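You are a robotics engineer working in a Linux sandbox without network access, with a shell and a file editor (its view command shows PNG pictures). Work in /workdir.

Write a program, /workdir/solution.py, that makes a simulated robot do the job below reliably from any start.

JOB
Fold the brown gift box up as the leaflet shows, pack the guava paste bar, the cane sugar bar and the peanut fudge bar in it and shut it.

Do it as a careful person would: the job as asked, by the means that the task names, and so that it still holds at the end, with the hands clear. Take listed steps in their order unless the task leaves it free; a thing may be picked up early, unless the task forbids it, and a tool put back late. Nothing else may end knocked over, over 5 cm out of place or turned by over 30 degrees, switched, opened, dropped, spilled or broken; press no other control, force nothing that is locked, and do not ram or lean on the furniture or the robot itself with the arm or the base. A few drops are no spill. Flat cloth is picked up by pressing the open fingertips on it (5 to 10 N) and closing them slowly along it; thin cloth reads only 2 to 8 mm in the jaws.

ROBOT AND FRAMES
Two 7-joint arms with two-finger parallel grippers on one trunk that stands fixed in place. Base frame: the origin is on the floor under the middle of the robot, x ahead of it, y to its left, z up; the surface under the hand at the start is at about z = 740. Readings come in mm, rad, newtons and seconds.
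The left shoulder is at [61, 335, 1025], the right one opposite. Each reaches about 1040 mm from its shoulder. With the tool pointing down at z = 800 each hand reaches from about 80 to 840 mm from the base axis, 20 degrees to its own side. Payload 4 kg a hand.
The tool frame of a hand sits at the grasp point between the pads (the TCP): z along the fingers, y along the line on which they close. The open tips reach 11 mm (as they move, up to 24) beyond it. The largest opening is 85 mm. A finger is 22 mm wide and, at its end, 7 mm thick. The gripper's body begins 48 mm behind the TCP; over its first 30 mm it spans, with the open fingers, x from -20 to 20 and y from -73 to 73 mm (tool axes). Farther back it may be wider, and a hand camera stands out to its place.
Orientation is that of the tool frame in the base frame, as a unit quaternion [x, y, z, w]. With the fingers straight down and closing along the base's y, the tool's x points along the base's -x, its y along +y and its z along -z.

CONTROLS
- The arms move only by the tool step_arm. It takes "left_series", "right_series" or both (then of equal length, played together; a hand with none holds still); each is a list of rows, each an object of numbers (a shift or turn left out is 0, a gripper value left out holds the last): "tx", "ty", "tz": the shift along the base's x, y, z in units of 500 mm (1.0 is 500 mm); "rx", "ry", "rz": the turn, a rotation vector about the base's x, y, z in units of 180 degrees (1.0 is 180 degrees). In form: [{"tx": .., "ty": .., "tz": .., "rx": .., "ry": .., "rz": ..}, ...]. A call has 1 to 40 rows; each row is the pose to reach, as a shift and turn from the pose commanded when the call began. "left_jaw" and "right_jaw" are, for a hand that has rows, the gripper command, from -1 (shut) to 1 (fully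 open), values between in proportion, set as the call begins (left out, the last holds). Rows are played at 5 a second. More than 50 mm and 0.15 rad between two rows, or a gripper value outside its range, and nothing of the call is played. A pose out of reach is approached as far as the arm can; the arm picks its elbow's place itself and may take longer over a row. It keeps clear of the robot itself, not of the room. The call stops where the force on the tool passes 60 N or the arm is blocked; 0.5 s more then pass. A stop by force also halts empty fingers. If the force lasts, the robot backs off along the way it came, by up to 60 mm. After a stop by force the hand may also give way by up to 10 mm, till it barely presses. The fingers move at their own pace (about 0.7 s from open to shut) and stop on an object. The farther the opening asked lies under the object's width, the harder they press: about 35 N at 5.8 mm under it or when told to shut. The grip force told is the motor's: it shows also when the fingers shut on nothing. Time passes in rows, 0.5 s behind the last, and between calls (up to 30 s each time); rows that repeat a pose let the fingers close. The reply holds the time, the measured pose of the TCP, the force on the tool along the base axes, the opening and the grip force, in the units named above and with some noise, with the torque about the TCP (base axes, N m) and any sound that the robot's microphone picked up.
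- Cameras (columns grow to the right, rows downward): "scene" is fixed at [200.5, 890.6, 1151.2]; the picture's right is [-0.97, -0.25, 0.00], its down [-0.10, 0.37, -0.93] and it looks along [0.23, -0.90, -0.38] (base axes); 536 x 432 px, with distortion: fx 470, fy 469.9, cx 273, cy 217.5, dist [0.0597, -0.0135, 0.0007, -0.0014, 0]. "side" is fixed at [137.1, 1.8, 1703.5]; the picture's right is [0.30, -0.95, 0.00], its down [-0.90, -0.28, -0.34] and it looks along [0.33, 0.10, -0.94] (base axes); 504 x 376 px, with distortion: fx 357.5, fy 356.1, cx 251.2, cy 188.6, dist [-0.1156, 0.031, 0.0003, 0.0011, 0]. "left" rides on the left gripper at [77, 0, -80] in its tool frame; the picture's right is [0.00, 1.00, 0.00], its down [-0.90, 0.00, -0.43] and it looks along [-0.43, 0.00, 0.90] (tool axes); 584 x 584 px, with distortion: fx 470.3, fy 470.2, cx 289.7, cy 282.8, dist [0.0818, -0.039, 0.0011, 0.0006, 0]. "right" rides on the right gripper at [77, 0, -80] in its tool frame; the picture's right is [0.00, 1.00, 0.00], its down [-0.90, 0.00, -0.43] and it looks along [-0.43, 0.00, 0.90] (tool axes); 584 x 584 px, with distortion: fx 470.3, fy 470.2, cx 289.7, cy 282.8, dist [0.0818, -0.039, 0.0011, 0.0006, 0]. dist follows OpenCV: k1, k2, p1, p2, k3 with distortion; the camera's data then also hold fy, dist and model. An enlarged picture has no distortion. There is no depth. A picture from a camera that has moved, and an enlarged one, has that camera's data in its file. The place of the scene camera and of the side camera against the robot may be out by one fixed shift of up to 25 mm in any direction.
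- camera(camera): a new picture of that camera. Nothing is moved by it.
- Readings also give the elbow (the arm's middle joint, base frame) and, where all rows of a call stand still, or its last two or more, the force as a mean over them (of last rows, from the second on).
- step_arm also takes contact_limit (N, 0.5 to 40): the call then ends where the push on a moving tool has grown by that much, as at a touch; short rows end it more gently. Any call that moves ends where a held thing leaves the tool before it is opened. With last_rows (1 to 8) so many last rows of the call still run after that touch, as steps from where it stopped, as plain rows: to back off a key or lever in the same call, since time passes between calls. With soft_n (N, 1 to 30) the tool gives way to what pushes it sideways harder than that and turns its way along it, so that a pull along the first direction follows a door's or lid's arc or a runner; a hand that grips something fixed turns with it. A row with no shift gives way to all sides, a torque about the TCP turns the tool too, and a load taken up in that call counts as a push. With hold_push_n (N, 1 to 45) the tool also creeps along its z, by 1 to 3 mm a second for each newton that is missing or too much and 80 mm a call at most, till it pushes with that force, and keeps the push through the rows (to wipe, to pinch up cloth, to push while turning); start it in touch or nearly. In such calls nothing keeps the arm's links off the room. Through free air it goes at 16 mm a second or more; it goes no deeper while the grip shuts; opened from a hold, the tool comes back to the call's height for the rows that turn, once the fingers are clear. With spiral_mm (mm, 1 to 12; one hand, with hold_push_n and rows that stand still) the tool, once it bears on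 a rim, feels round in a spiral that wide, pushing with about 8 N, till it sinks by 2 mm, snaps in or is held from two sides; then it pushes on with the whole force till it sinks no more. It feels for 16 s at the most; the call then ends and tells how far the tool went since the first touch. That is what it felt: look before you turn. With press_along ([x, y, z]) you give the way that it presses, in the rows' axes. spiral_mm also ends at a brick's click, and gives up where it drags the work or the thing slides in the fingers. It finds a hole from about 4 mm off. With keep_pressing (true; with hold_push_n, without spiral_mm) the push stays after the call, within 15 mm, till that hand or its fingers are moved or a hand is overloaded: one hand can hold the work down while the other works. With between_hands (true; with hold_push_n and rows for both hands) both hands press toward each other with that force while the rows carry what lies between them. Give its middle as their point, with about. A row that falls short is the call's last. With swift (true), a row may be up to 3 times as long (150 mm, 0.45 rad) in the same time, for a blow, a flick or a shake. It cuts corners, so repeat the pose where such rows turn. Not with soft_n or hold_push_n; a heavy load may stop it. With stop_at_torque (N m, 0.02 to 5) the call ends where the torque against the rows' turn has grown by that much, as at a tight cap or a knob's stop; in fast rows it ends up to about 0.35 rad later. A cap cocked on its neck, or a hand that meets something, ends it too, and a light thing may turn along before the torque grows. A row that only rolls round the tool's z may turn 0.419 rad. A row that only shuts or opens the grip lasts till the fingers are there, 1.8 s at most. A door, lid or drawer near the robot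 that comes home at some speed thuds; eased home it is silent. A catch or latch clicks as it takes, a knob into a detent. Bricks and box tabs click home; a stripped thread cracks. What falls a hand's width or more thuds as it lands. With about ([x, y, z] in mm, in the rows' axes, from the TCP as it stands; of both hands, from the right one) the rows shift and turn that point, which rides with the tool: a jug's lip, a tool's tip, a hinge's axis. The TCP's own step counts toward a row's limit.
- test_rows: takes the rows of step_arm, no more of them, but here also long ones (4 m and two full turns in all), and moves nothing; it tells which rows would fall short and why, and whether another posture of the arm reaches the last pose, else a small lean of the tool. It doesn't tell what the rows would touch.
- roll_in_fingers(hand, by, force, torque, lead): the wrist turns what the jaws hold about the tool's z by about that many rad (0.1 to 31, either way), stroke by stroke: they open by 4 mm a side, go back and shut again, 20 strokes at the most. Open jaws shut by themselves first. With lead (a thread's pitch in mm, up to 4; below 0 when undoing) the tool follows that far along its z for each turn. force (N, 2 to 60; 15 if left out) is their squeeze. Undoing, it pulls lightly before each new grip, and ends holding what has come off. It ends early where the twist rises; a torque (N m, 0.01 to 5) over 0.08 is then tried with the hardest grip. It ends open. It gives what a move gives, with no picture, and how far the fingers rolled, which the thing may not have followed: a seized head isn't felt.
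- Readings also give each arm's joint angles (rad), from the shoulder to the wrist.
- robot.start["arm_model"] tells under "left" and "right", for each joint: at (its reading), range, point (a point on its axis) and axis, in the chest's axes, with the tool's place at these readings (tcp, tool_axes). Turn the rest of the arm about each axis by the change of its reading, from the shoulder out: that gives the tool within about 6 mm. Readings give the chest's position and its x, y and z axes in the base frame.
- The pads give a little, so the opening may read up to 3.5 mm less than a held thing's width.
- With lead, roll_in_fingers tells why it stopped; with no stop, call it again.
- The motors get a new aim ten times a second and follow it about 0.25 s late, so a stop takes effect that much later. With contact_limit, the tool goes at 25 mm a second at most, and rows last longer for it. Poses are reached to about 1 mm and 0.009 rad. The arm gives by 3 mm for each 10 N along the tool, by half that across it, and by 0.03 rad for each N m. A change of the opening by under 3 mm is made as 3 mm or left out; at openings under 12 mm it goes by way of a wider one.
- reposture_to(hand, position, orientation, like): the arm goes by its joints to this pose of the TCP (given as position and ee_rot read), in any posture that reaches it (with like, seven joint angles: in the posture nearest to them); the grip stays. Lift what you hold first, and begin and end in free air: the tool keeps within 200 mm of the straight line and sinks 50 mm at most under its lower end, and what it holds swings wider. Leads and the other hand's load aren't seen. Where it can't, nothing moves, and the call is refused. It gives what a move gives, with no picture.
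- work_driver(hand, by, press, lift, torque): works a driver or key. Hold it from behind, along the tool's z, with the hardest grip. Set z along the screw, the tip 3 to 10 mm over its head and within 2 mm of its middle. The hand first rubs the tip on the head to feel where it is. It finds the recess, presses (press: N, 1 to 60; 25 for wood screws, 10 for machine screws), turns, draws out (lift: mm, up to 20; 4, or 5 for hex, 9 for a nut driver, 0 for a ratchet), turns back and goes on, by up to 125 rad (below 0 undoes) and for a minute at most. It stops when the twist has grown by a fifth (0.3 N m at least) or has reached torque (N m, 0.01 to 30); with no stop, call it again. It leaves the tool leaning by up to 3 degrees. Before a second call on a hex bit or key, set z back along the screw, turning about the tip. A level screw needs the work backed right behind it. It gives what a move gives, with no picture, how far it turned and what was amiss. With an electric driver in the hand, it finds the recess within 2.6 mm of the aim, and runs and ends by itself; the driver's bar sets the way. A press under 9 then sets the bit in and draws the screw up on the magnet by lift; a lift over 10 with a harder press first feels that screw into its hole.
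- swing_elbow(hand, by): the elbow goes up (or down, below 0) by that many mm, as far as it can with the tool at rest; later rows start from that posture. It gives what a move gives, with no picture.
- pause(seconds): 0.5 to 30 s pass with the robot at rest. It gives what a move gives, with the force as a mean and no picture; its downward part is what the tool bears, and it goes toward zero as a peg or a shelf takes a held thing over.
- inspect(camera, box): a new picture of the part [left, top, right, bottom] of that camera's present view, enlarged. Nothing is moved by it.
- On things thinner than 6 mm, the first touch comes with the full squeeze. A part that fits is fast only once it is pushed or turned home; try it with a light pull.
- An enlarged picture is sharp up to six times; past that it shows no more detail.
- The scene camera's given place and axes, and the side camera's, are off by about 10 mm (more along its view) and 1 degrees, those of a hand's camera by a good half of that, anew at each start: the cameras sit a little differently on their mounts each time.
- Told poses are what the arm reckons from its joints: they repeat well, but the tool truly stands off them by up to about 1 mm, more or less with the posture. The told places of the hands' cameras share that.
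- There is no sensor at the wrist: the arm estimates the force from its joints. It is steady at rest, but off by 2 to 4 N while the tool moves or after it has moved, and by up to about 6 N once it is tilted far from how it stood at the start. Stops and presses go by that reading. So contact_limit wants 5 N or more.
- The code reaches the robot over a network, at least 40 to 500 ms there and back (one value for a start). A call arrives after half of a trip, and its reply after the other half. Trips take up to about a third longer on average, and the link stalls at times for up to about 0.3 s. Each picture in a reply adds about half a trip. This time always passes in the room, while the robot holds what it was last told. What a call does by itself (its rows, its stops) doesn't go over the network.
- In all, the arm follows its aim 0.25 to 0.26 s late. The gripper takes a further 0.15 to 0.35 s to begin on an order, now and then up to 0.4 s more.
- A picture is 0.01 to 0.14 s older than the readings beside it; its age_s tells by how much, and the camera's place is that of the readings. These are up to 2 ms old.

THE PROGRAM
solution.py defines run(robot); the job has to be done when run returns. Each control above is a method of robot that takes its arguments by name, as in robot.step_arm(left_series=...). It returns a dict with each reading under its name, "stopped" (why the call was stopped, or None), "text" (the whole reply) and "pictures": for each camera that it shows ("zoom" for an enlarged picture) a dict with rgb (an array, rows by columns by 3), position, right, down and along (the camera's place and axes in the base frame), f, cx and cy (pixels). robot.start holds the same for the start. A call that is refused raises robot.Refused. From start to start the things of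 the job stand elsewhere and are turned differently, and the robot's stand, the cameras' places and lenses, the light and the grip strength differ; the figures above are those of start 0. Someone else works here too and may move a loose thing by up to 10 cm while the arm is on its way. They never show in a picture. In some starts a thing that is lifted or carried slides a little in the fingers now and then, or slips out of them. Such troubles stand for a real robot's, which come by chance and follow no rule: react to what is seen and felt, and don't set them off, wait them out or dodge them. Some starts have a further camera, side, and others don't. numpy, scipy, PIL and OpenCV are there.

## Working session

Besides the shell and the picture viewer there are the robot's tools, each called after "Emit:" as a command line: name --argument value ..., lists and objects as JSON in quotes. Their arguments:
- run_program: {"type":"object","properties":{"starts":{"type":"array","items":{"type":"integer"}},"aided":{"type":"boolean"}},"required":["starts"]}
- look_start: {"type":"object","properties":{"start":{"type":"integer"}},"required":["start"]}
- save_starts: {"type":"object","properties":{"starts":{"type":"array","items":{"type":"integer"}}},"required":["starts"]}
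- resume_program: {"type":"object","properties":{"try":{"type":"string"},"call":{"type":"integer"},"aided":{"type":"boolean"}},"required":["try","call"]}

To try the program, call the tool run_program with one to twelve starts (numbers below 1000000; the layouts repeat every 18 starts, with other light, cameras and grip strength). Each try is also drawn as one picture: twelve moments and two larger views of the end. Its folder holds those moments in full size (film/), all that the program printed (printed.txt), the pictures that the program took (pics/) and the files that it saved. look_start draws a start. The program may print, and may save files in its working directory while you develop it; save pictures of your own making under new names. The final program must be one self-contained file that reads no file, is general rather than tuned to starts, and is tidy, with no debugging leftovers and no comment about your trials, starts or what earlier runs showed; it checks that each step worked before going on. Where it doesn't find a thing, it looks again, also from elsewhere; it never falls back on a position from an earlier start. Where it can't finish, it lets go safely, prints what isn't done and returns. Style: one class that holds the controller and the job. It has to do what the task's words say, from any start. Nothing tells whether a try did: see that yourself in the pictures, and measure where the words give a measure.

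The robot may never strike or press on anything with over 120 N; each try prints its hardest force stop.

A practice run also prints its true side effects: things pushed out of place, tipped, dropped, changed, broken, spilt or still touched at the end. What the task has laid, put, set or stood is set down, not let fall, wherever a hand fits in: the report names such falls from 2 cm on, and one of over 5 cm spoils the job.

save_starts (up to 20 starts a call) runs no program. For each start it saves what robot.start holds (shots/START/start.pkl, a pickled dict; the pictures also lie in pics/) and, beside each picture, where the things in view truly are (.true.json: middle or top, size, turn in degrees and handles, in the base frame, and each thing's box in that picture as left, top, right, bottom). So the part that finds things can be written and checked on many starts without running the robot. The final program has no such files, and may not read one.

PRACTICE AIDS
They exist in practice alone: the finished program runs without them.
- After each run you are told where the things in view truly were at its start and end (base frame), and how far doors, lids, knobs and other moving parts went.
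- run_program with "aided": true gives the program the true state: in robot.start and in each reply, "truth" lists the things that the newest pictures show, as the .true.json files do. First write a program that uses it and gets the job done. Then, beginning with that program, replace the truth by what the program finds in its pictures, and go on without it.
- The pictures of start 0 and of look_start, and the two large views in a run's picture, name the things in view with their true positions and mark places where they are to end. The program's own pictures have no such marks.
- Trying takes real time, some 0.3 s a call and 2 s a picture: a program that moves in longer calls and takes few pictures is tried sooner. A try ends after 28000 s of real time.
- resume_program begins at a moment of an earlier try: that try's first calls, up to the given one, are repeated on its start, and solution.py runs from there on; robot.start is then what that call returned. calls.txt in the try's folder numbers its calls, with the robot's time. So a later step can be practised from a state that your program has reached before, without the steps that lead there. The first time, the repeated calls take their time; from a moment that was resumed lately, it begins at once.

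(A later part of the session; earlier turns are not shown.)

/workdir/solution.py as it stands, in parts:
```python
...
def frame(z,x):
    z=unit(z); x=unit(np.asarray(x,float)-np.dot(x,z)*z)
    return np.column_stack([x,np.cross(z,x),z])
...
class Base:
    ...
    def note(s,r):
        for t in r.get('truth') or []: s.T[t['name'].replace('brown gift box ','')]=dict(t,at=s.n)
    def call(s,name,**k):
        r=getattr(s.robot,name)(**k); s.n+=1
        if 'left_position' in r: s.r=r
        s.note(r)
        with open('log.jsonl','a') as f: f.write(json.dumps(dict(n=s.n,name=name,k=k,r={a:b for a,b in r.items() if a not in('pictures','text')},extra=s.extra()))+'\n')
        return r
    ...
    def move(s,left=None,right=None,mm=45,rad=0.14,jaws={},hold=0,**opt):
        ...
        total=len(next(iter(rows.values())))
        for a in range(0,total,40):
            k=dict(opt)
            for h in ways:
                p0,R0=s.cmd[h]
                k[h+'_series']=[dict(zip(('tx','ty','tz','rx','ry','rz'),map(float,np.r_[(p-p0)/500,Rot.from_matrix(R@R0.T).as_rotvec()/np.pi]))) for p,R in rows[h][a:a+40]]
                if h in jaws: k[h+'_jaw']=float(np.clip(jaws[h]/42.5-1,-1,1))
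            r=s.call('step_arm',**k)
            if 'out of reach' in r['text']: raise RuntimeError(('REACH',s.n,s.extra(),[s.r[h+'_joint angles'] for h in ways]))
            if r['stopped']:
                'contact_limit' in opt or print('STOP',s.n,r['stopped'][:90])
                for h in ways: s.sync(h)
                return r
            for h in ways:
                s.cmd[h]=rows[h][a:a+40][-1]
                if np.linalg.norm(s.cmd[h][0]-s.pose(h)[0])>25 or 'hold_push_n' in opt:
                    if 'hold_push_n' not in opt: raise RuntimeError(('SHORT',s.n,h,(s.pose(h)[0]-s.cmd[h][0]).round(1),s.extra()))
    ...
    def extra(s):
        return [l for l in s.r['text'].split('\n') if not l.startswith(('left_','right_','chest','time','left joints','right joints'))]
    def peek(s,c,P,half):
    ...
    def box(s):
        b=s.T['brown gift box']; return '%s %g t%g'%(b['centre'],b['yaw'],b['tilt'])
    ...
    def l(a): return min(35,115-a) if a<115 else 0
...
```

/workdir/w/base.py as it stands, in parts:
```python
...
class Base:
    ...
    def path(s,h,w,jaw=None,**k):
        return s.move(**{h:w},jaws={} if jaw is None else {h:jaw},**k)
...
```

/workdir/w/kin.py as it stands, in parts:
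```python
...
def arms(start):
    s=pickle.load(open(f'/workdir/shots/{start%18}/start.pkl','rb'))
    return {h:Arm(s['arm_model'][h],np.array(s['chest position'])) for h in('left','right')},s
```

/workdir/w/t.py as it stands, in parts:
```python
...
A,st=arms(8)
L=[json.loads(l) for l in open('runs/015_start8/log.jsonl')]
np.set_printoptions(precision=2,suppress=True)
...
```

View /workdir/w/a.png

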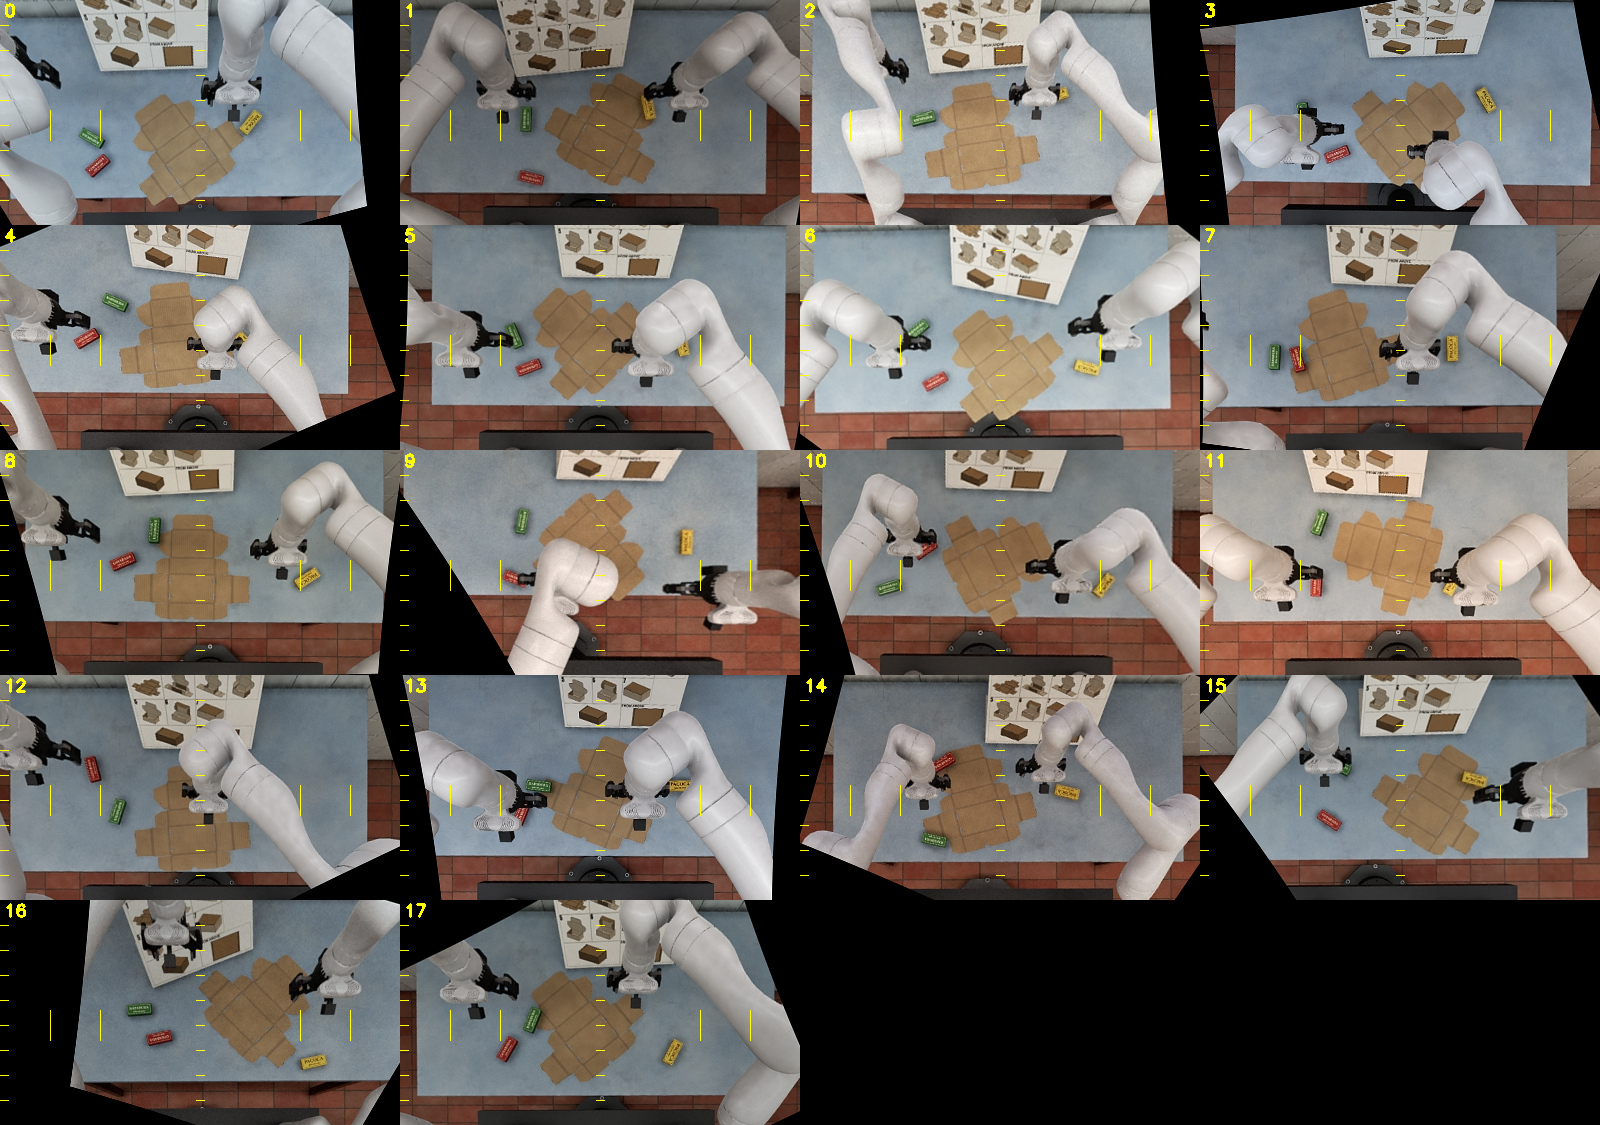

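```bash
cd /workdir; cat > w/core.py <<'EOF'
import cv2
import numpy as np
from scipy.spatial.transform import Rotation

HANDS = ("left", "right")
UP = np.array([0.0, 0.0, 1.0])
TABLE_Z = 740.0
CORNER = (-11.0, 0.0, 24.0)     # edge of the shut fingertips on the side away from the camera
FRONT, BACK = (0, -1), (0, 1)


class Trouble(Exception):
    """A step did not work."""


def vec(*values):
    return np.array(values, float)


def unit(v):
    v = np.asarray(v, float)
    return v / np.linalg.norm(v)


def flat(v):
    return vec(v[0], v[1], 0.0)


def sin(degrees):
    return np.sin(np.radians(degrees))


def cos(degrees):
    return np.cos(np.radians(degrees))


def turn(axis, degrees):
    return Rotation.from_rotvec(unit(axis) * np.radians(degrees)).as_matrix()


def pointing_down(yaw):
    return turn(UP, yaw) @ np.diag([-1.0, 1.0, -1.0])


def split(rot):
    """An orientation as lean (a rotation vector) and yaw, the yaw within the wrists' range."""
    axis = np.cross(-UP, rot[:, 2])
    size = np.linalg.norm(axis)
    lean = axis / size * np.arctan2(size, -rot[2, 2]) if size > 1e-9 else np.zeros(3)
    upright = Rotation.from_rotvec(-lean).as_matrix() @ rot
    yaw = np.degrees(np.arctan2(upright[1, 0], upright[0, 0])) + 180
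    return np.r_[lean, np.radians((yaw + 320) % 360 - 320)]


def join(parts):
    return Rotation.from_rotvec(parts[:3]).as_matrix() @ pointing_down(np.degrees(parts[3]))


def fingertips(opening):
    """The point midway between the fingertips, in the tool frame."""
    return vec(0, 0, np.sqrt(57.15 ** 2 - (opening / 2 - 6) ** 2) - 33)


class GiftBoxPacker:
    def __init__(self, robot):
        self.robot = robot
        self.state = robot.start
        self.box = vec(0, 0, 0)

    # ---------------------------------------------------------------- moving

    def call(self, control, **arguments):
        reply = getattr(self.robot, control)(**arguments)
        if "left_position" in reply:
            self.state = reply
        return reply

    def pose(self, hand):
        return vec(*self.state[hand + "_position"]), Rotation.from_quat(self.state[hand + "_ee_rot"]).as_matrix()

    def force(self, hand):
        return vec(*self.state[hand + "_wrist_force"])

    def opening(self, hand):
        return self.state[hand + "_opening"]

    def wait(self, seconds):
        self.call("pause", seconds=seconds)

    def move_both(self, ways, jaws=None, step=45, swing=0.14, rest=0, **options):
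        """Lead each hand through its list of poses, the hands keeping pace with each other."""
        last = {hand: self.pose(hand) for hand in ways}
        base = dict(last)
        rows = {hand: [] for hand in ways}
        for i in range(max(map(len, ways.values()))):
            goal = {hand: way[min(i, len(way) - 1)] for hand, way in ways.items()}
            shift = {hand: goal[hand][0] - last[hand][0] for hand in ways}
            change = {hand: split(goal[hand][1]) - split(last[hand][1]) for hand in ways}
            count = int(max(max(np.linalg.norm(shift[h]) / step, (np.linalg.norm(change[h][:3]) + abs(change[h][3])) / swing)
                            for h in ways)) + 1
            for hand in ways:
                place, rot = last[hand]
                rows[hand] += [(place + shift[hand] * k / count, join(split(rot) + change[hand] * k / count))
                               for k in range(1, count + 1)]
            last = goal
        for hand in ways:
            rows[hand] += [last[hand]] * rest
        for first in range(0, max(map(len, rows.values())), 40):
            arguments = dict(options)
            for hand in ways:
                chunk = rows[hand][first:first + 40]
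                arguments[hand + "_series"] = [self.row(base[hand], pose) for pose in chunk]
                base[hand] = chunk[-1]
                if jaws and jaws.get(hand) is not None:
                    arguments[hand + "_jaw"] = float(np.clip(jaws[hand] / 42.5 - 1, -1, 1))
            reply = self.call("step_arm", **arguments)
            if "out of reach" in reply["text"]:
                raise Trouble("a pose is out of reach")
            if reply["stopped"]:
                if "contact_limit" not in options:
                    raise Trouble("the arm was stopped: " + reply["stopped"])
                return True
        return False

    @staticmethod
    def row(base, pose):
        values = np.r_[(pose[0] - base[0]) / 500, Rotation.from_matrix(pose[1] @ base[1].T).as_rotvec() / np.pi]
        return dict(zip(("tx", "ty", "tz", "rx", "ry", "rz"), map(float, values)))

    def move(self, hand, *poses, jaw=None, **options):
        return self.move_both({hand: poses}, {hand: jaw}, **options)

    def shift(self, hand, offset, **options):
        place, rot = self.pose(hand)
        return self.move(hand, (place + offset, rot), **options)

    def grip(self, hand, opening):
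        self.shift(hand, 0, jaw=opening)

    def travel(self, hand, pose, over, jaw=None):
        """Up to the height `over` above the table, across, and down to the pose."""
        place, rot = self.pose(hand)
        level = TABLE_Z + over
        if place[2] < level - 5:
            self.move(hand, (vec(*place[:2], level), rot))
        self.move(hand, (vec(*pose[0][:2], max(level, pose[0][2])), pose[1]), pose, jaw=jaw, rest=1)

    def stand_by(self, hand, yaw=-90):
        self.travel(hand, (vec(430, 380 if hand == "left" else -380, TABLE_Z + 300), pointing_down(yaw)), 300)

    def touch_down(self, hand, depth):
        return self.shift(hand, -UP * depth, contact_limit=5, step=2)

    # ---------------------------------------------------------------- the box's frame

    def axes(self):
        return turn(UP, self.box[2])

    def point(self, local):
        return vec(*self.box[:2], TABLE_Z) + self.axes() @ np.asarray(local, float)

    def local(self, hand, tip):
        place, rot = self.pose(hand)
        return self.axes().T @ (place + rot @ tip - self.point((0, 0, 0)))

    def tool(self, local, tip, camera, lean=0, toward=None):
        """The pose with `tip` at a point of the box's frame, the camera on the side `camera`,
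        leaning by `lean` degrees toward a direction (the camera's, unless given)."""
        camera = unit(flat(camera))
        toward = camera if toward is None else unit(flat(toward))
        upright = np.column_stack([camera, np.cross(-UP, camera), -UP])
        rot = self.axes() @ turn(np.cross(UP, toward), lean) @ upright
        return self.point(local) - rot @ tip, rot

    # ---------------------------------------------------------------- holding and dragging

    def hold(self, hand, spot, camera, over, force=20, lean=0):
        """Press the open fingertips on the card and keep them there."""
        self.travel(hand, self.tool((*spot, 12), fingertips(85), camera, lean), over, jaw=85)
        if not self.touch_down(hand, 22):
            raise Trouble("the card was not felt under the fingers")
        self.shift(hand, 0, rest=4, hold_push_n=force, keep_pressing=True, press_along=[0, 0, -1])

    def let_go(self, hand):
        self.shift(hand, UP * 30)

    def drag(self, hand, stations, camera, over):
        """Slide the box through the given places (x, y, heading), pressing on its floor."""
        self.hold(hand, (0, 0), camera, over, force=12)
        height = self.pose(hand)[0][2] - TABLE_Z
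        way = []
        for self.box in stations:
            way.append(self.tool((0, 0, height), vec(0, 0, 0), camera))
        self.move(hand, *way, step=14, swing=0.08, rest=1, hold_push_n=12, press_along=[0, 0, -1])
        self.let_go(hand)

    # ---------------------------------------------------------------- raising flaps

    def behind(self, hinge, out, angle, radius, lean):
        """The pose whose fingertip edge lies on an arc round a crease."""
        spot = flat(hinge) + radius * (flat(out) * cos(angle) + UP * sin(angle))
        return self.tool(spot, CORNER, out, lean)

    def scoop(self, hand, hinge, out, length, over):
        """Lift a flat flap by its edge till it stays up a little, then get the fingertips under it."""
        place, rot = self.behind(hinge, out, 0, length + 10, -3)
        self.travel(hand, (place + UP * 8, rot), over, jaw=0)
        if not self.touch_down(hand, 16):
            raise Trouble("the table was not felt")
        level = UP * (self.local(hand, CORNER)[2] - 0.4)

        def arc(angle, radius, lean):
            place, rot = self.behind(hinge, out, angle, radius, lean)
            return place + level, rot

        rise = [arc(a, length - 13, min(40, 2.8 * a - 3)) for a in (0, 0, 2, 4, 6, 9, 12, 16, 20, 26, 32, 40, 48, 56, 62)]
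        self.move(hand, arc(0, length + 6, -3), *rise, step=5)
        self.wait(2)
        self.mark("scooped", hand)
        loaded = self.force(hand)
        self.move(hand, self.behind(hinge, out, 45, length + 18, 40), self.behind(hinge, out, 12, length + 14, 40), step=20, rest=1)
        self.mark("backed %.1f" % np.linalg.norm(loaded - self.force(hand)), hand)
        self.move(hand, self.behind(hinge, out, 19, 48, 40), step=10)

    def overbend(self, hand, hinge, out, start):
        """Press a wall far past upright, so that it stands upright once it has sprung back."""
        way = [self.behind(hinge, out, a, 48, np.clip(115 - a, 0, 40)) for a in [*range(start, 145, 10), 150]]
        self.move(hand, *way, step=12)
        self.wait(5)
        self.mark("overbent", hand)
        self.move(hand, *way[-2::-2], self.behind(hinge, out, 40, 70, 40))
        self.mark("released", hand)

    def raise_front_wall(self):
        self.hold("right", (0, 170), BACK, 80)
        self.scoop("left", (25, -56), FRONT, 63.3, 80)
        self.overbend("left", (25, -56), FRONT, 30)
        self.let_go("right")

    def raise_back_wall(self):
        self.stand_by("right", -270)
        self.hold("left", (0, 90), FRONT, 130)
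        self.scoop("right", (-25, 230), BACK, 58.5, 80)
        self.let_go("left")
        self.hold("left", (168, 0), (1, 0), 130, lean=12)
        for y, z in ((255, 80), (205, 135), (150, 135), (110, 100), (84, 70), (68, 47)):
            self.move("right", self.tool((-25, y, z), CORNER, BACK, 45), step=12)
            self.mark("carry", "right")
        self.overbend("right", (-25, 56), BACK, 80)
        self.let_go("left")

    def fold_ears(self, side):
        hand, other = HANDS[::-side]
        self.hold(other, (-195 * side, 0), (-side, 0), 130)
        for wall in (1, -1):
            def at(angle, radius=36):
                along, normal = vec(side * cos(angle), -wall * sin(angle), 0), vec(side * sin(angle), wall * cos(angle), 0)
                spot = vec(88.5 * side, 56 * wall, 22) + along * radius + normal * 10 - vec(8 * side, 0, 0)
                swing = side * np.clip(angle - 60, 0, 70) / 2 * (wall > 0)
                return self.tool(spot, CORNER, turn(UP, -0.7 * swing) @ vec(side, 0, 0), 40, turn(UP, -swing) @ vec(side, 0, 0))
            clear = self.tool((170 * side, 82 * wall, 26), CORNER, (side, 0), 40)
            if wall > 0:
                self.travel(hand, clear, 130, jaw=0)
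            else:
                self.move(hand, clear)
            self.move(hand, at(-25, 42), step=20)
            self.move(hand, *[at(a) for a in range(-10, 141, 15)], step=12)
            self.wait(4)
            self.mark("ear", hand)
            self.move(hand, at(110), at(80), self.tool((170 * side, 15 * wall, 26), CORNER, (side, 0), 40), step=25)
            self.mark("released", hand)

    def roll_side(self, side):
        hand = HANDS[side > 0]
        out = (side, 0)
        self.scoop(hand, (159.7 * side, 0), out, 62.3, 60)
        for x, z in ((190, 55), (160, 75), (128, 66), (108, 50), (92, 48)):
            self.move(hand, self.tool((x * side, 0, z), CORNER, out, 40), step=12)
            self.mark("carry", hand)
        self.wait(3)
        self.move(hand, self.tool((185 * side, 0, 55), CORNER, out, 40), step=25)
        self.mark("released", hand)

        def comb(x, z, lean, opening=42):
            return self.tool((x * side, -6, z), fingertips(opening) + vec(0, -side * opening / 2, 0), FRONT, lean, out)
        self.move(hand, self.tool((215 * side, 0, 90), CORNER, out, 20), comb(215, 70, 20), comb(195, 45, 45), jaw=42)
        for pose in (comb(140, 45, 45), comb(115, 45, 45), comb(93, 45, 45), comb(93, 40, 25), comb(93, 30, 0)):
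            self.move(hand, pose, step=10, swing=0.08)
            self.mark("comb", hand)
        for opening in (32, 22, 14, 6):
            self.move(hand, comb(93, 30, 0, opening), jaw=opening, rest=2)
            self.mark("squeeze", hand)
EOF
cat > w/dev.py <<'EOF'


import json
class Dev(GiftBoxPacker):
    def __init__(s,robot):
        super().__init__(robot); s.n=0; s.T={}; s.note(robot.start); s.snd=[]
    def note(s,r):
        for t in r.get('truth') or []: s.T[t['name'].replace('brown gift box ','')]=dict(t,at=s.n)
    def call(s,name,**k):
        r=super().call(name,**k); s.n+=1; s.note(r)
        ex=[l for l in r.get('text','').split('\n') if not l.startswith(('left_','right_','chest','time','left joints','right joints'))]
        s.snd+=[l[:60] for l in ex if 'sound' in l.lower() or 'click' in l.lower() or 'heard' in l.lower()]
        if 'out of reach' in r.get('text',''): print('REACH',s.n,ex,[r[h+'_joint angles'] for h in HANDS])
        with open('log.jsonl','a') as f: f.write(json.dumps(dict(n=s.n,name=name,k=k,r={a:b for a,b in r.items() if a not in('pictures','text')},extra=ex))+'\n')
        return r
    def ang(s):
        return ' '.join('%s=%.0f'%(''.join(w[0] for w in n.split()) if n!='lid' else n,v['now']) for n,v in sorted(s.T.items()) if 'now' in v and v['at']==s.n and abs(v['now'])>1.5 and (s.watch is None or any(w in n for w in s.watch)))
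    watch=None
    def mark(s,tag,hand=None):
        t='[%d] %s'%(s.n,tag); b=s.T.get('brown gift box')
        if hand: t+=' %s f%s o%.0f'%(s.local(hand,vec(*CORNER)).round().astype(int).tolist(),(s.axes().T@s.force(hand)).round().astype(int).tolist(),s.opening(hand))
        if b and b['at']==s.n:
            d=s.axes().T@(vec(*b['centre'])-s.point((0,0,1))); t+=' box%+.0f%+.0f%+.0f/%+.0f'%(*d,(b['yaw']-s.box[2]+180)%360-180)+(' t%d'%b['tilt'] if b['tilt'] else '')
        print(t.replace(', ',','),s.ang(),*s.snd); s.snd=[]
    def peek(s,P,half,c='side'):
        k=s.robot.start['pictures'].get(c) or s.call('camera',camera=c)['pictures'][c]
        d=np.asarray(P,float)-k['position']; z=d@k['along']
        u=k['cx']+k['f']*(d@k['right'])/z; v=k['cy']+k['f']*(d@k['down'])/z; w=k['f']*half/z
        H,W=k['rgb'].shape[:2]
        return s.call('inspect',camera=c,box=[int(q) for q in (max(0,u-w),max(0,v-w),min(W,u+w),min(H,v+w))])
    def see(s,local,half,c='side'): return s.peek(s.point(local),half,c)
    def truebox(s):
        if s.T.get('brown gift box',{}).get('at')!=s.n: s.call('camera',camera='side')
        b=s.T['brown gift box']; s.box=vec(*b['centre'][:2],s.box[2]+(b['yaw']-s.box[2]+180)%360-180)
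    def bar(s,name):
        s.call('camera',camera='side'); b=s.T[name]; return vec(*b['centre'][:2],b['yaw'])
    def shove(s,hand,name,to):
        x,y,a=s.bar(name); yaw=(a+180)%180-180
        s.travel(hand,(vec(x,y,TABLE_Z+26),pointing_down(yaw)),90,jaw=70); s.grip(hand,38); print(name,s.opening(hand),s.state[hand+'_gripper_force'])
        s.move(hand,(vec(x,y,TABLE_Z+55),pointing_down(yaw)),(vec(*to,TABLE_Z+55),pointing_down(-90)),step=30); s.touch_down(hand,35); s.grip(hand,70); s.let_go(hand)
EOF
cat > w/mk2.sh <<'EOF'
#!/bin/bash
cd /workdir; cat w/core.py w/dev.py "$@" > solution.py; python3 -m py_compile solution.py
EOF
chmod +x w/mk2.sh
cat > w/f1.py <<'EOF'
def run(robot):
    s=Dev(robot)
    try:
        s.move_both({h:[(vec(430,380*k,1060),pointing_down(-90))] for h,k in zip(HANDS,(1,-1))})
        s.shove('right','peanut fudge bar',(620,-470)); s.stand_by('right')
        s.shove('left','cane sugar bar',(540,490)); s.stand_by('left')
        s.call('camera',camera='side'); s.truebox(); print(s.box)
        a=s.box[2]
        s.drag('right',[vec(340,80,a),vec(340,80,-180),vec(415,80,-180)],(0,1) if 0 else (-1,0),80); s.mark('dragged'); s.truebox(); print(s.box)
        s.see((0,-100,0),50)
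        s.raise_front_wall(); s.truebox(); s.see((0,175,60),50)
        s.raise_back_wall(); s.stand_by('right',-270); s.call('camera',camera='side'); s.mark('walls'); s.truebox()
        s.drag('left',[vec(480,0,-90)],FRONT,130); s.mark('dragged'); s.truebox()
    except Trouble as e: print('TROUBLE',s.n,e)
EOF
w/mk2.sh w/f1.py
```

```text
(no output)
```

Emit:
run_program --starts '[12]' --aided true

```text
start 12: the program ran to its end; ended at 72 s after 33 calls; force stops 0; side effects: sweets box front is still touched; sweets box lid is still touched; picture: runs/017_start12/film.png
truly, at the start (base frame, mm): brown gift box middle [348.0, 34.0, 741.0], turned -86.0 degrees; guava paste bar middle [618.0, 421.0, 748.0], turned 15.0 degrees; brown gift box inside top [352.0, 35.0, 742.0], turned -86.0 degrees; cane sugar bar middle [454.0, 324.0, 748.0], turned 163.0 degrees; peanut fudge bar middle [565.0, -152.0, 748.0], turned 93.0 degrees; brown gift box right back ear middle [443.0, -72.0, 741.0], turned to 0.0 degrees (shut 90.0, open 0.0); brown gift box back wall middle [436.0, 41.0, 741.0], turned to -0.0 degrees (shut 90.0, open 0.0); brown gift box right lid wing middle [532.0, -58.0, 741.0], turned to 0.0 degrees (shut 90.0, open 0.0); brown gift box lid middle [523.0, 48.0, 741.0], turned to -0.0 degrees (shut 90.0, open 0.0); brown gift box right outer wall middle [358.0, -88.0, 741.0], turned to -0.0 degrees (shut 90.0, open 0.0); brown gift box right wall top middle [360.0, -123.0, 741.0], turned to 0.0 degrees (shut 90.0, open 0.0); brown gift box right inner wall middle [363.0, -156.0, 741.0], turned to 0.0 degrees (shut 90.0, open 0.0); brown gift box tuck flap middle [606.0, 54.0, 741.0], turned to -0.0 degrees (shut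 90.0, open 0.0); brown gift box left back ear middle [426.0, 154.0, 741.0], turned to 0.0 degrees (shut 90.0, open 0.0); brown gift box left lid wing middle [515.0, 154.0, 741.0], turned to 0.0 degrees (shut 90.0, open 0.0); brown gift box right front ear middle [271.0, -85.0, 741.0], turned to -0.0 degrees (shut 90.0, open 0.0)
truly, at the end (base frame, mm): brown gift box middle [415.0, 74.0, 742.0], turned -88.0 degrees; guava paste bar middle [618.0, 421.0, 748.0], turned 15.0 degrees; brown gift box inside top [419.0, 74.0, 743.0], turned -88.0 degrees; cane sugar bar middle [540.0, 489.0, 748.0], turned 90.0 degrees; peanut fudge bar middle [620.0, -471.0, 748.0], turned 90.0 degrees; brown gift box lid middle [589.0, 80.0, 741.0], turned to 0.2 degrees (shut 90.0, open 0.0); brown gift box front wall middle [327.0, 71.0, 743.0], turned to 0.0 degrees (shut 90.0, open 0.0); brown gift box back wall middle [503.0, 77.0, 741.0], turned to 0.3 degrees (shut 90.0, open 0.0); brown gift box tuck flap middle [673.0, 83.0, 741.0], turned to 0.4 degrees (shut 90.0, open 0.0); brown gift box right front ear middle [332.0, -42.0, 743.0], turned to 0.2 degrees (shut 90.0, open 0.0); brown gift box left lid wing middle [587.0, 187.0, 741.0], turned to 0.1 degrees (shut 90.0, open 0.0); brown gift box right lid wing middle [594.0, -26.0, 741.0], turned to 0.1 degrees (shut 90.0, open 0.0); brown gift box left back ear middle [497.0, 190.0, 741.0], turned to 0.1 degrees (shut 90.0, open 0.0); brown gift box right back ear middle [505.0, -36.0, 741.0], turned to 0.1 degrees (shut 90.0, open 0.0); brown gift box left front ear middle [324.0, 184.0, 743.0], turned to 0.1 degrees (shut 90.0, open 0.0); brown gift box right outer wall middle [419.0, -49.0, 742.0], turned to -0.0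 degrees (shut 90.0, open 0.0)
truly, parts that move: brown gift box right back ear turns from 90 (shut) to 0 (open) degrees: 0 at the start, 0 to 0.1 on the way, 0.1 at the end; brown gift box back wall turns from 90 (shut) to 0 (open) degrees: -0 at the start, -0 to 0.3 on the way, 0.3 at the end; brown gift box right lid wing turns from 90 (shut) to 0 (open) degrees: 0 at the start, 0 to 0.1 on the way, 0.1 at the end; brown gift box lid turns from 90 (shut) to 0 (open) degrees: -0 at the start, -0 to 0.2 on the way, 0.2 at the end; brown gift box right outer wall turns from 90 (shut) to 0 (open) degrees: -0 at the start, -0 to -0 on the way, -0 at the end; brown gift box right wall top turns from 90 (shut) to 0 (open) degrees: 0 at the start, 0 to 0 on the way, -0 at the end; brown gift box right inner wall turns from 90 (shut) to 0 (open) degrees: 0 at the start, 0 to 0 on the way, 0 at the end; brown gift box tuck flap turns from 90 (shut) to 0 (open) degrees: -0 at the start, -0 to 0.4 on the way, 0.4 at the end
peanut fudge bar 39.2 2.0
cane sugar bar 40.0 17.9
[348.  34. -86.]
[25] dragged box+10+7+0/+92 
[405.  73. -88.]
REACH 33 ["left hand out of reach, approached as far as the arm can: row 9 (row 9: the arm would meet the robot's body; short by 3.0 mm and 0.14 rad)"] [[1.735, 1.805, 2.051, 2.21, -1.511, 2.014, -2.747], [0.771, 1.134, 0.271, 0.92, -0.264, 1.098, -0.492]]
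TROUBLE 33 a pose is out of reach
```

```bash
cd /workdir; cat > w/log.py <<'EOF'
import json,sys,numpy as np,glob
sys.path.insert(0,'/workdir/w')
from core import *
d0=sorted(glob.glob('/workdir/runs/%s*'%sys.argv[1]))[0]; a,b=int(sys.argv[2]),int(sys.argv[3]); hs=sys.argv[4] if len(sys.argv)>4 else 'lr'
for l in open(d0+'/log.jsonl'):
    d=json.loads(l); r=d['r']
    if not a<=d['n']<=b: continue
    t='%d %s'%(d['n'],d['name'][:4])
    if 'left_position' in r:
        t+=' t%.0f'%r['time']
        for h in HANDS:
            if h[0] in hs:
                s=split(Rotation.from_quat(r[h+'_ee_rot']).as_matrix())
                t+=' %s%s y%.0f l%.0f f%s o%.0f'%(h[0].upper(),np.round(r[h+'_position'],1).tolist(),np.degrees(s[3]),np.degrees(np.linalg.norm(s[:3])),np.round(r[h+'_wrist_force']).astype(int).tolist(),r[h+'_opening'])
                if 'j' in hs: t+=' j%s'%np.round(r[h+'_joint angles'],2).tolist()
    bx=[x for x in r.get('truth',[]) if x['name']=='brown gift box']
    if bx: t+=' box%s %g'%([int(v) for v in bx[0]['centre']],bx[0]['yaw'])
    print(t.replace(', ',','),*[e[:110] for e in d['extra'] if 'x' in hs])
EOF
python3 w/log.py 017 19 33 lrx
```

```text
19 step t39 L[430.1,379.6,1040.8] y-90 l0 f[-1,-1,1] o70 R[430.5,-379.8,1040.2] y-90 l0 f[-1,0,-2] o70 box[348,34,741] -86
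20 came box[348,34,741] -86 taken
21 step t42 L[430.2,379.5,1040.9] y-90 l0 f[-1,-1,1] o70 R[347.3,33.9,762.8] y-86 l0 f[0,0,0] o85 box[348,34,741] -86
22 step t44 L[430.1,379.6,1040.9] y-90 l0 f[-1,-1,1] o70 R[348.0,33.6,753.1] y-86 l0 f[0,1,1] o85 box[348,34,741] -86 stopped in row 8 (right hand): the force on the tool changed by as much as was asked; the commanded pose now l
23 step t46 L[429.9,379.5,1041.0] y-90 l0 f[-1,-1,1] o70 R[348.1,33.6,752.7] y-86 l0 f[-2,-2,13] o86 box[348,35,741] -86
24 step t53 L[429.9,379.6,1041.0] y-90 l0 f[-1,-1,1] o70 R[413.9,82.8,749.9] y-180 l0 f[-5,0,11] o88 box[405,73,741] -88
25 step t54 L[430.1,379.6,1040.8] y-90 l0 f[-1,-1,1] o70 R[414.5,79.9,773.4] y-180 l0 f[0,1,-2] o85 box[405,73,741] -88
26 insp box[405,73,741] -88 11.49 times; it has an f, cx and cy of its own
27 step t55 L[430.1,379.6,1040.9] y-90 l0 f[-1,-1,1] o70 R[414.9,79.7,819.8] y-180 l0 f[0,0,-2] o85 box[405,73,741] -88
28 step t57 L[430.1,379.6,1040.8] y-90 l0 f[-1,0,1] o70 R[574.7,79.7,763.2] y-178 l0 f[1,0,-1] o85 box[405,73,741] -88
29 step t59 L[430.1,379.6,1040.9] y-90 l0 f[-1,0,1] o70 R[575.1,80.1,753.4] y-178 l0 f[-1,-1,1] o85 box[406,73,741] -88 stopped in row 8 (right hand): the force on the tool changed by as much as was asked; the commanded pose now l
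30 step t60 L[429.6,379.5,1041.1] y-90 l0 f[-1,0,1] o70 R[575.3,81.2,752.4] y-178 l0 f[-6,-5,20] o86 box[407,74,741] -88
31 step t67 L[267.2,43.5,772.4] y2 l3 f[-1,-2,0] o0 R[575.3,81.6,752.3] y-178 l0 f[-5,-4,20] o86 box[407,74,741] -88
32 step t69 L[266.6,43.1,764.5] y2 l3 f[-1,0,0] o0 R[575.3,81.6,752.3] y-178 l0 f[-5,-5,20] o86 box[407,74,741] -88 stopped in row 7 (left hand): the force on the tool changed by as much as was asked; the commanded pose now li
33 step t72 L[282.7,43.3,765.0] y2 l5 f[-9,-1,2] o0 R[583.0,82.1,752.2] y-177 l1 f[5,-1,19] o86 box[415,74,742] -88 left hand out of reach, approached as far as the arm can: row 9 (row 9: the arm would meet the robot's body; s
```

View /workdir/runs/017_start12/film.png

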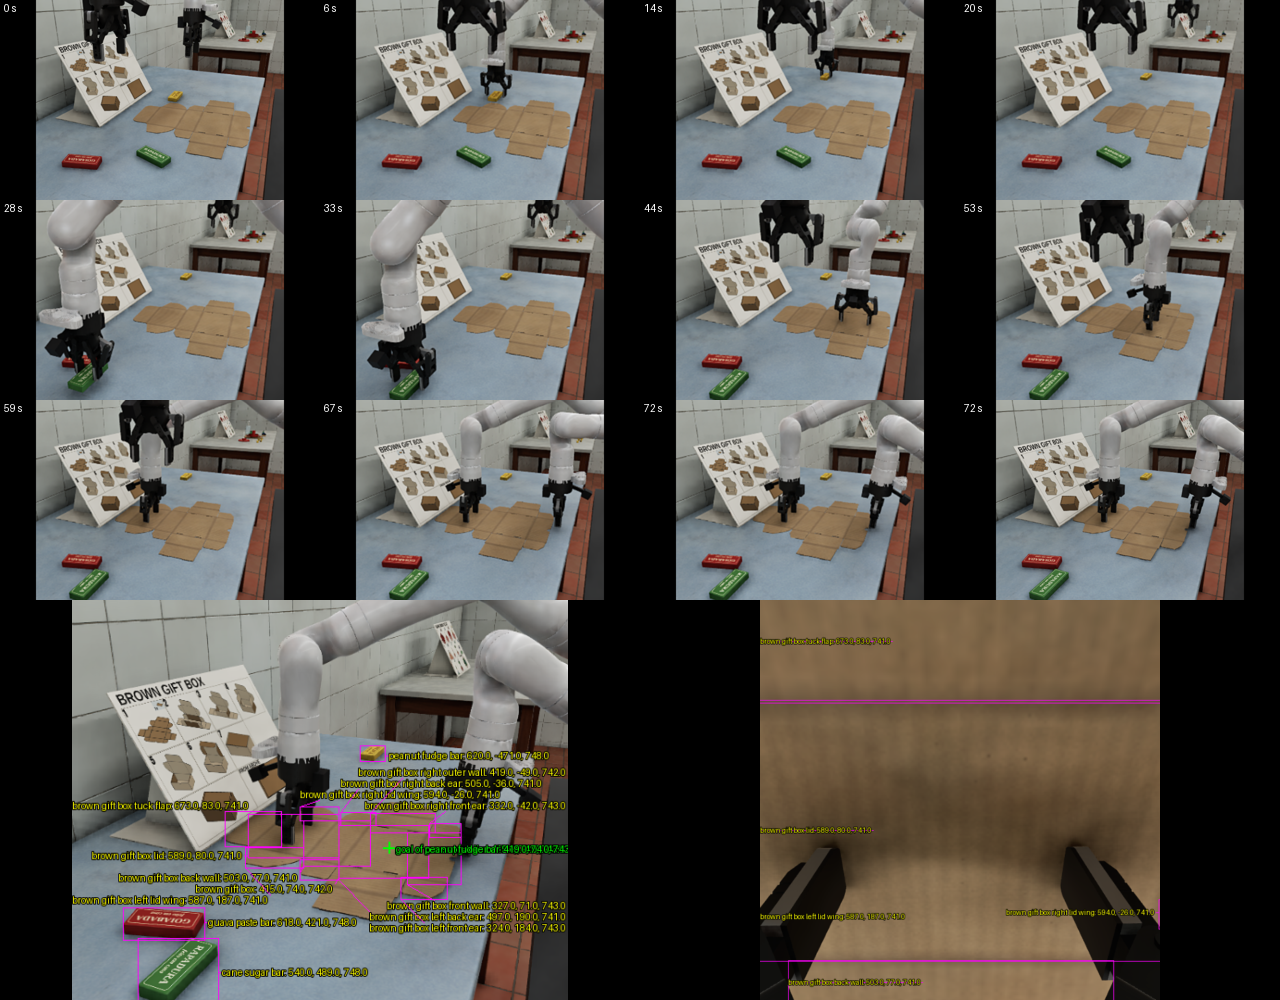

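```bash
cd /workdir; python3 - <<'EOF'
import json,sys,numpy as np
sys.path.insert(0,'w'); import kin
from core import *
A,st=kin.arms(12); print(A['left'].lim.tolist(),A['right'].lim.tolist()); print(st['left_joint angles'],st['right_joint angles'],st['left_position'],st['right_position'])
last={}
for l in open('runs/017_start12/log.jsonl'):
    d=json.loads(l); r=d['r']
    if 'left_position' not in r: continue
    for h in HANDS:
        if h+'_series' in d['k'] and len(d['k'][h+'_series'])>8 and 'contact_limit' not in d['k']:
            s=split(Rotation.from_quat(r[h+'_ee_rot']).as_matrix())
            print(d['n'],h,np.round(r[h+'_position']),'yaw %.0f'%np.degrees(s[3]),np.round(r[h+'_elbow']),np.round(r[h+'_joint angles'],2))
for i in range(18):
    A,st=kin.arms(i); print(i,np.round(st['left_joint angles'],1),np.round(st['right_joint angles'],1),st['chest position'])
EOF
```

```text
[[-3.05433, 3.05433], [-2.19911, 2.19911], [-3.05433, 3.05433], [0.03491, 2.53073], [-3.05433, 3.05433], [-2.04204, 2.04204], [-3.05433, 3.05433]] [[-3.05433, 3.05433], [-2.19911, 2.19911], [-3.05433, 3.05433], [0.03491, 2.53073], [-3.05433, 3.05433], [-2.04204, 2.04204], [-3.05433, 3.05433]]
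[0.333, 0.466, 0.688, 1.365, -0.293, 1.414, -2.796] [0.511, 0.525, -0.223, 1.398, 0.119, 1.23, 2.396] [537.9, 372.7, 1038.4] [459.1, -25.8, 976.0]
1 left [ 430.  380. 1060.] yaw -90 [ 130.  321. 1440.] [ 0.21  0.16  0.42  1.65 -0.07  1.35 -1.35]
1 right [ 430. -381. 1060.] yaw -90 [ 127. -334. 1440.] [ 0.02  0.16  0.19  1.64 -0.03  1.35  1.75]
3 right [ 564. -151.  766.] yaw -87 [ 355. -212. 1301.] [ 0.4   0.85  0.1   1.52 -0.1   0.77  1.36]
5 right [ 621. -471.  795.] yaw -90 [ 378. -402. 1291.] [-0.21  0.88  0.08  1.32 -0.08  0.94  1.88]
12 left [454. 324. 766.] yaw -17 [ 317.  254. 1350.] [ 0.31  0.68  0.42  2.04 -0.54  0.53 -2.34]
14 left [540. 490. 794.] yaw -90 [ 339.  407. 1331.] [-0.25  0.75  0.12  1.63 -0.12  0.77 -1.15]
21 right [347.  34. 763.] yaw -86 [ 264. -125. 1331.] [ 0.81  0.76 -0.14  1.79  0.17  0.6   0.6 ]
24 right [414.  83. 750.] yaw -180 [ 240.  -52. 1284.] [ 1.02  0.9   0.28  1.5  -0.32  0.78 -0.61]
31 left [267.  44. 772.] yaw 2 [  -2.  -84. 1068.] [ 1.75  1.45  1.73  2.16 -1.37  1.69 -2.74]
33 left [283.  43. 765.] yaw 2 [  8. -75. 922.] [ 1.74  1.8   2.05  2.21 -1.51  2.01 -2.75]
0 [ 0.3  0.6  0.9  1.4 -0.5  1.3 -2.5] [ 0.3  0.4 -0.4  1.4  0.2  1.4  2.4] [0.2, -0.1, 1024.8]
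1 [-0.6  0.6 -1.2  1.5  0.6  1.4  2.6] [-0.   0.6 -0.7  1.4  0.4  1.3  2.5] [-0.0, -0.1, 1024.8]
2 [ 0.4  0.4  0.7  1.4 -0.2  1.4 -2.8] [ 0.2  0.4 -0.5  1.4  0.2  1.4  2.4] [-0.2, -0.1, 1024.7]
3 [-0.4  0.7 -1.3  1.4  0.7  1.5  2.3] [ 0.3  0.4 -0.4  1.3  0.1  1.5  2.5] [-0.0, -0.0, 1024.9]
4 [ 0.5  0.5  0.9  1.5 -0.4  1.4 -2.7] [ 0.5  0.5 -0.2  1.4  0.1  1.3  2.4] [-0.0, -0.1, 1024.8]
5 [ 2.3 -0.8  1.4  1.6  0.8  1.7  2.2] [ 0.2  0.4 -0.5  1.4  0.2  1.5  2.5] [-0.0, -0.2, 1024.6]
6 [-0.6  0.5 -1.1  1.6  0.4  1.3  2.6] [-0.4  0.6 -1.1  1.4  0.5  1.5  2.5] [-0.1, 0.0, 1024.8]
7 [-0.3  0.4  0.5  1.3 -0.2  1.5 -2.3] [ 0.9  0.4 -0.   1.3  0.   1.4  2.3] [0.1, -0.1, 1024.8]
8 [ 0.5  0.5  0.8  1.5 -0.4  1.3 -2.8] [-0.3  0.5 -0.9  1.6  0.4  1.2  2.5] [0.1, -0.1, 1024.8]
9 [-0.5  0.4 -1.   1.5  0.3  1.5  2.7] [ 0.1  0.4 -0.6  1.5  0.2  1.3  2.4] [0.1, 0.1, 1024.5]
10 [-0.4  0.6 -0.9  1.4  0.5  1.3  2.7] [ 0.3  0.4 -0.4  1.3  0.2  1.4  2.4] [0.1, -0.0, 1024.8]
11 [-0.8  0.5 -1.3  1.6  0.5  1.4  2.5] [ 0.   0.4 -0.7  1.4  0.2  1.4  2.4] [-0.1, 0.0, 1024.9]
12 [ 0.3  0.5  0.7  1.4 -0.3  1.4 -2.8] [ 0.5  0.5 -0.2  1.4  0.1  1.2  2.4] [-0.1, -0.1, 1024.9]
13 [-0.1  0.3 -0.7  1.5  0.2  1.4  2.6] [ 0.2  0.4 -0.5  1.3  0.2  1.5  2.5] [-0.0, 0.1, 1024.6]
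14 [-0.2  0.4 -0.6  1.6  0.2  1.2  2.7] [ 0.1  0.6 -0.6  1.3  0.3  1.3  2.5] [-0.1, 0.2, 1024.7]
15 [-0.5  0.9 -1.3  1.4  0.8  1.5  2.4] [-0.1  0.3 -0.8  1.5  0.2  1.4  2.5] [0.1, 0.0, 1025.0]
16 [ 0.3  0.6 -0.4  0.9  0.2  1.6  2.5] [-0.8  0.7 -1.6  1.6  0.7  1.5  2.4] [-0.1, 0.1, 1024.8]
17 [-0.3  0.4 -0.6  1.5  0.2  1.4  2.8] [ 0.1  0.6 -0.6  1.3  0.3  1.3  2.5] [0.2, -0.0, 1024.8]
```

```bash
cd /workdir
python3 - <<'EOF'
import re
p='/workdir/w/core.py'; s=open(p).read()
s=s.replace('''def split(rot):
    """An orientation as lean (a rotation vector) and yaw, the yaw within the wrists' range."""''','''def split(rot, hand):
    """An orientation as lean (a rotation vector) and yaw, the yaw within the range of that hand's wrist."""''')
s=s.replace("    return np.r_[lean, np.radians((yaw + 320) % 360 - 320)]","    return np.r_[lean, np.radians(SIDE[hand] * ((SIDE[hand] * yaw + 45) % 360 - 45))]")
s=s.replace('HANDS = ("left", "right")\n','HANDS = ("left", "right")\nSIDE = {"left": 1, "right": -1}\nELBOW_UP = [0.0, 0.3, -0.2, 1.6, 0.0, 1.3, -1.4]\n')
s=s.replace("split(goal[hand][1]) - split(last[hand][1])","split(goal[hand][1], hand) - split(last[hand][1], hand)").replace("join(split(rot) +","join(split(rot, hand) +")
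a=s.index("    def stand_by"); b=s.index("    def touch_down")
s=s[:a]+'''    def stand_by(self, hand):
        """Out of the way, with the elbow up."""
        place, rot = self.pose(hand)
        if place[2] < TABLE_Z + 280:
            self.move(hand, (vec(*place[:2], TABLE_Z + 300), rot))
        self.call("reposture_to", hand=hand, position=[430, 380 * SIDE[hand], TABLE_Z + 320], like=ELBOW_UP,
                  orientation=Rotation.from_matrix(pointing_down(270 * SIDE[hand])).as_quat().tolist())

'''+s[b:]
a=s.index("    def drag"); b=s.index("    # ---------------------------------------------------------------- raising flaps")
s=s[:a]+'''    def drag(self, hand, spot, stations, over):
        """Slide the box through the given places (x, y, heading), pressing across a short crease."""
        camera = (-1, 0)
        self.hold(hand, spot, camera, over, force=10)
        height = self.pose(hand)[0][2] - TABLE_Z
        way = []
        for goal in stations:
            start = self.box
            for part in np.linspace(0, 1, int(abs(goal[2] - start[2]) / 10) + 2)[1:]:
                self.box = start + (goal - start) * part
                way.append(self.tool((*spot, height), vec(0, 0, 0), camera))
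        self.move(hand, *way, step=16, swing=0.09, rest=1, hold_push_n=10, press_along=[0, 0, -1])
        self.let_go(hand)

'''+s[b:]
s=s.replace('self.stand_by("right", -270)','self.stand_by("right")')
open(p,'w').write(s)
p='/workdir/w/dev.py'; s=open(p).read()
s=s.replace("yaw=(a+180)%180-180","yaw=SIDE[hand]*((SIDE[hand]*a-90)%180+90)").replace("pointing_down(-90)),step=30","pointing_down(90*SIDE[hand])),step=30")
open(p,'w').write(s)
p='/workdir/w/log.py'; s=open(p).read()
s=s.replace(".as_matrix())",".as_matrix(),h)")
open(p,'w').write(s)
EOF
cat > w/f1.py <<'EOF'
def run(robot):
    s=Dev(robot)
    try:
        for h in HANDS: s.stand_by(h); print(s.state['time'],s.state[h+'_joint angles'])
        s.shove('right','peanut fudge bar',(620,-470)); s.stand_by('right')
        s.shove('left','cane sugar bar',(540,490)); s.stand_by('left')
        s.call('camera',camera='side'); s.truebox(); print(s.box)
        a=s.box[2]
        s.drag('right',(-88,0),[vec(340,80,a),vec(340,80,-180),vec(415,80,-180)],80); s.mark('dragged'); s.truebox(); print(s.box)
        s.see((0,-100,0),50)
        s.raise_front_wall(); s.truebox(); s.see((0,175,60),50)
        s.raise_back_wall(); s.stand_by('left'); s.stand_by('right'); s.call('camera',camera='side'); s.mark('walls'); s.truebox()
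        s.drag('right',(157,0),[vec(480,0,-90)],130); s.mark('dragged'); s.truebox()
    except Trouble as e: print('TROUBLE',s.n,e)
EOF
w/mk2.sh w/f1.py
```

```text
(no output)
```

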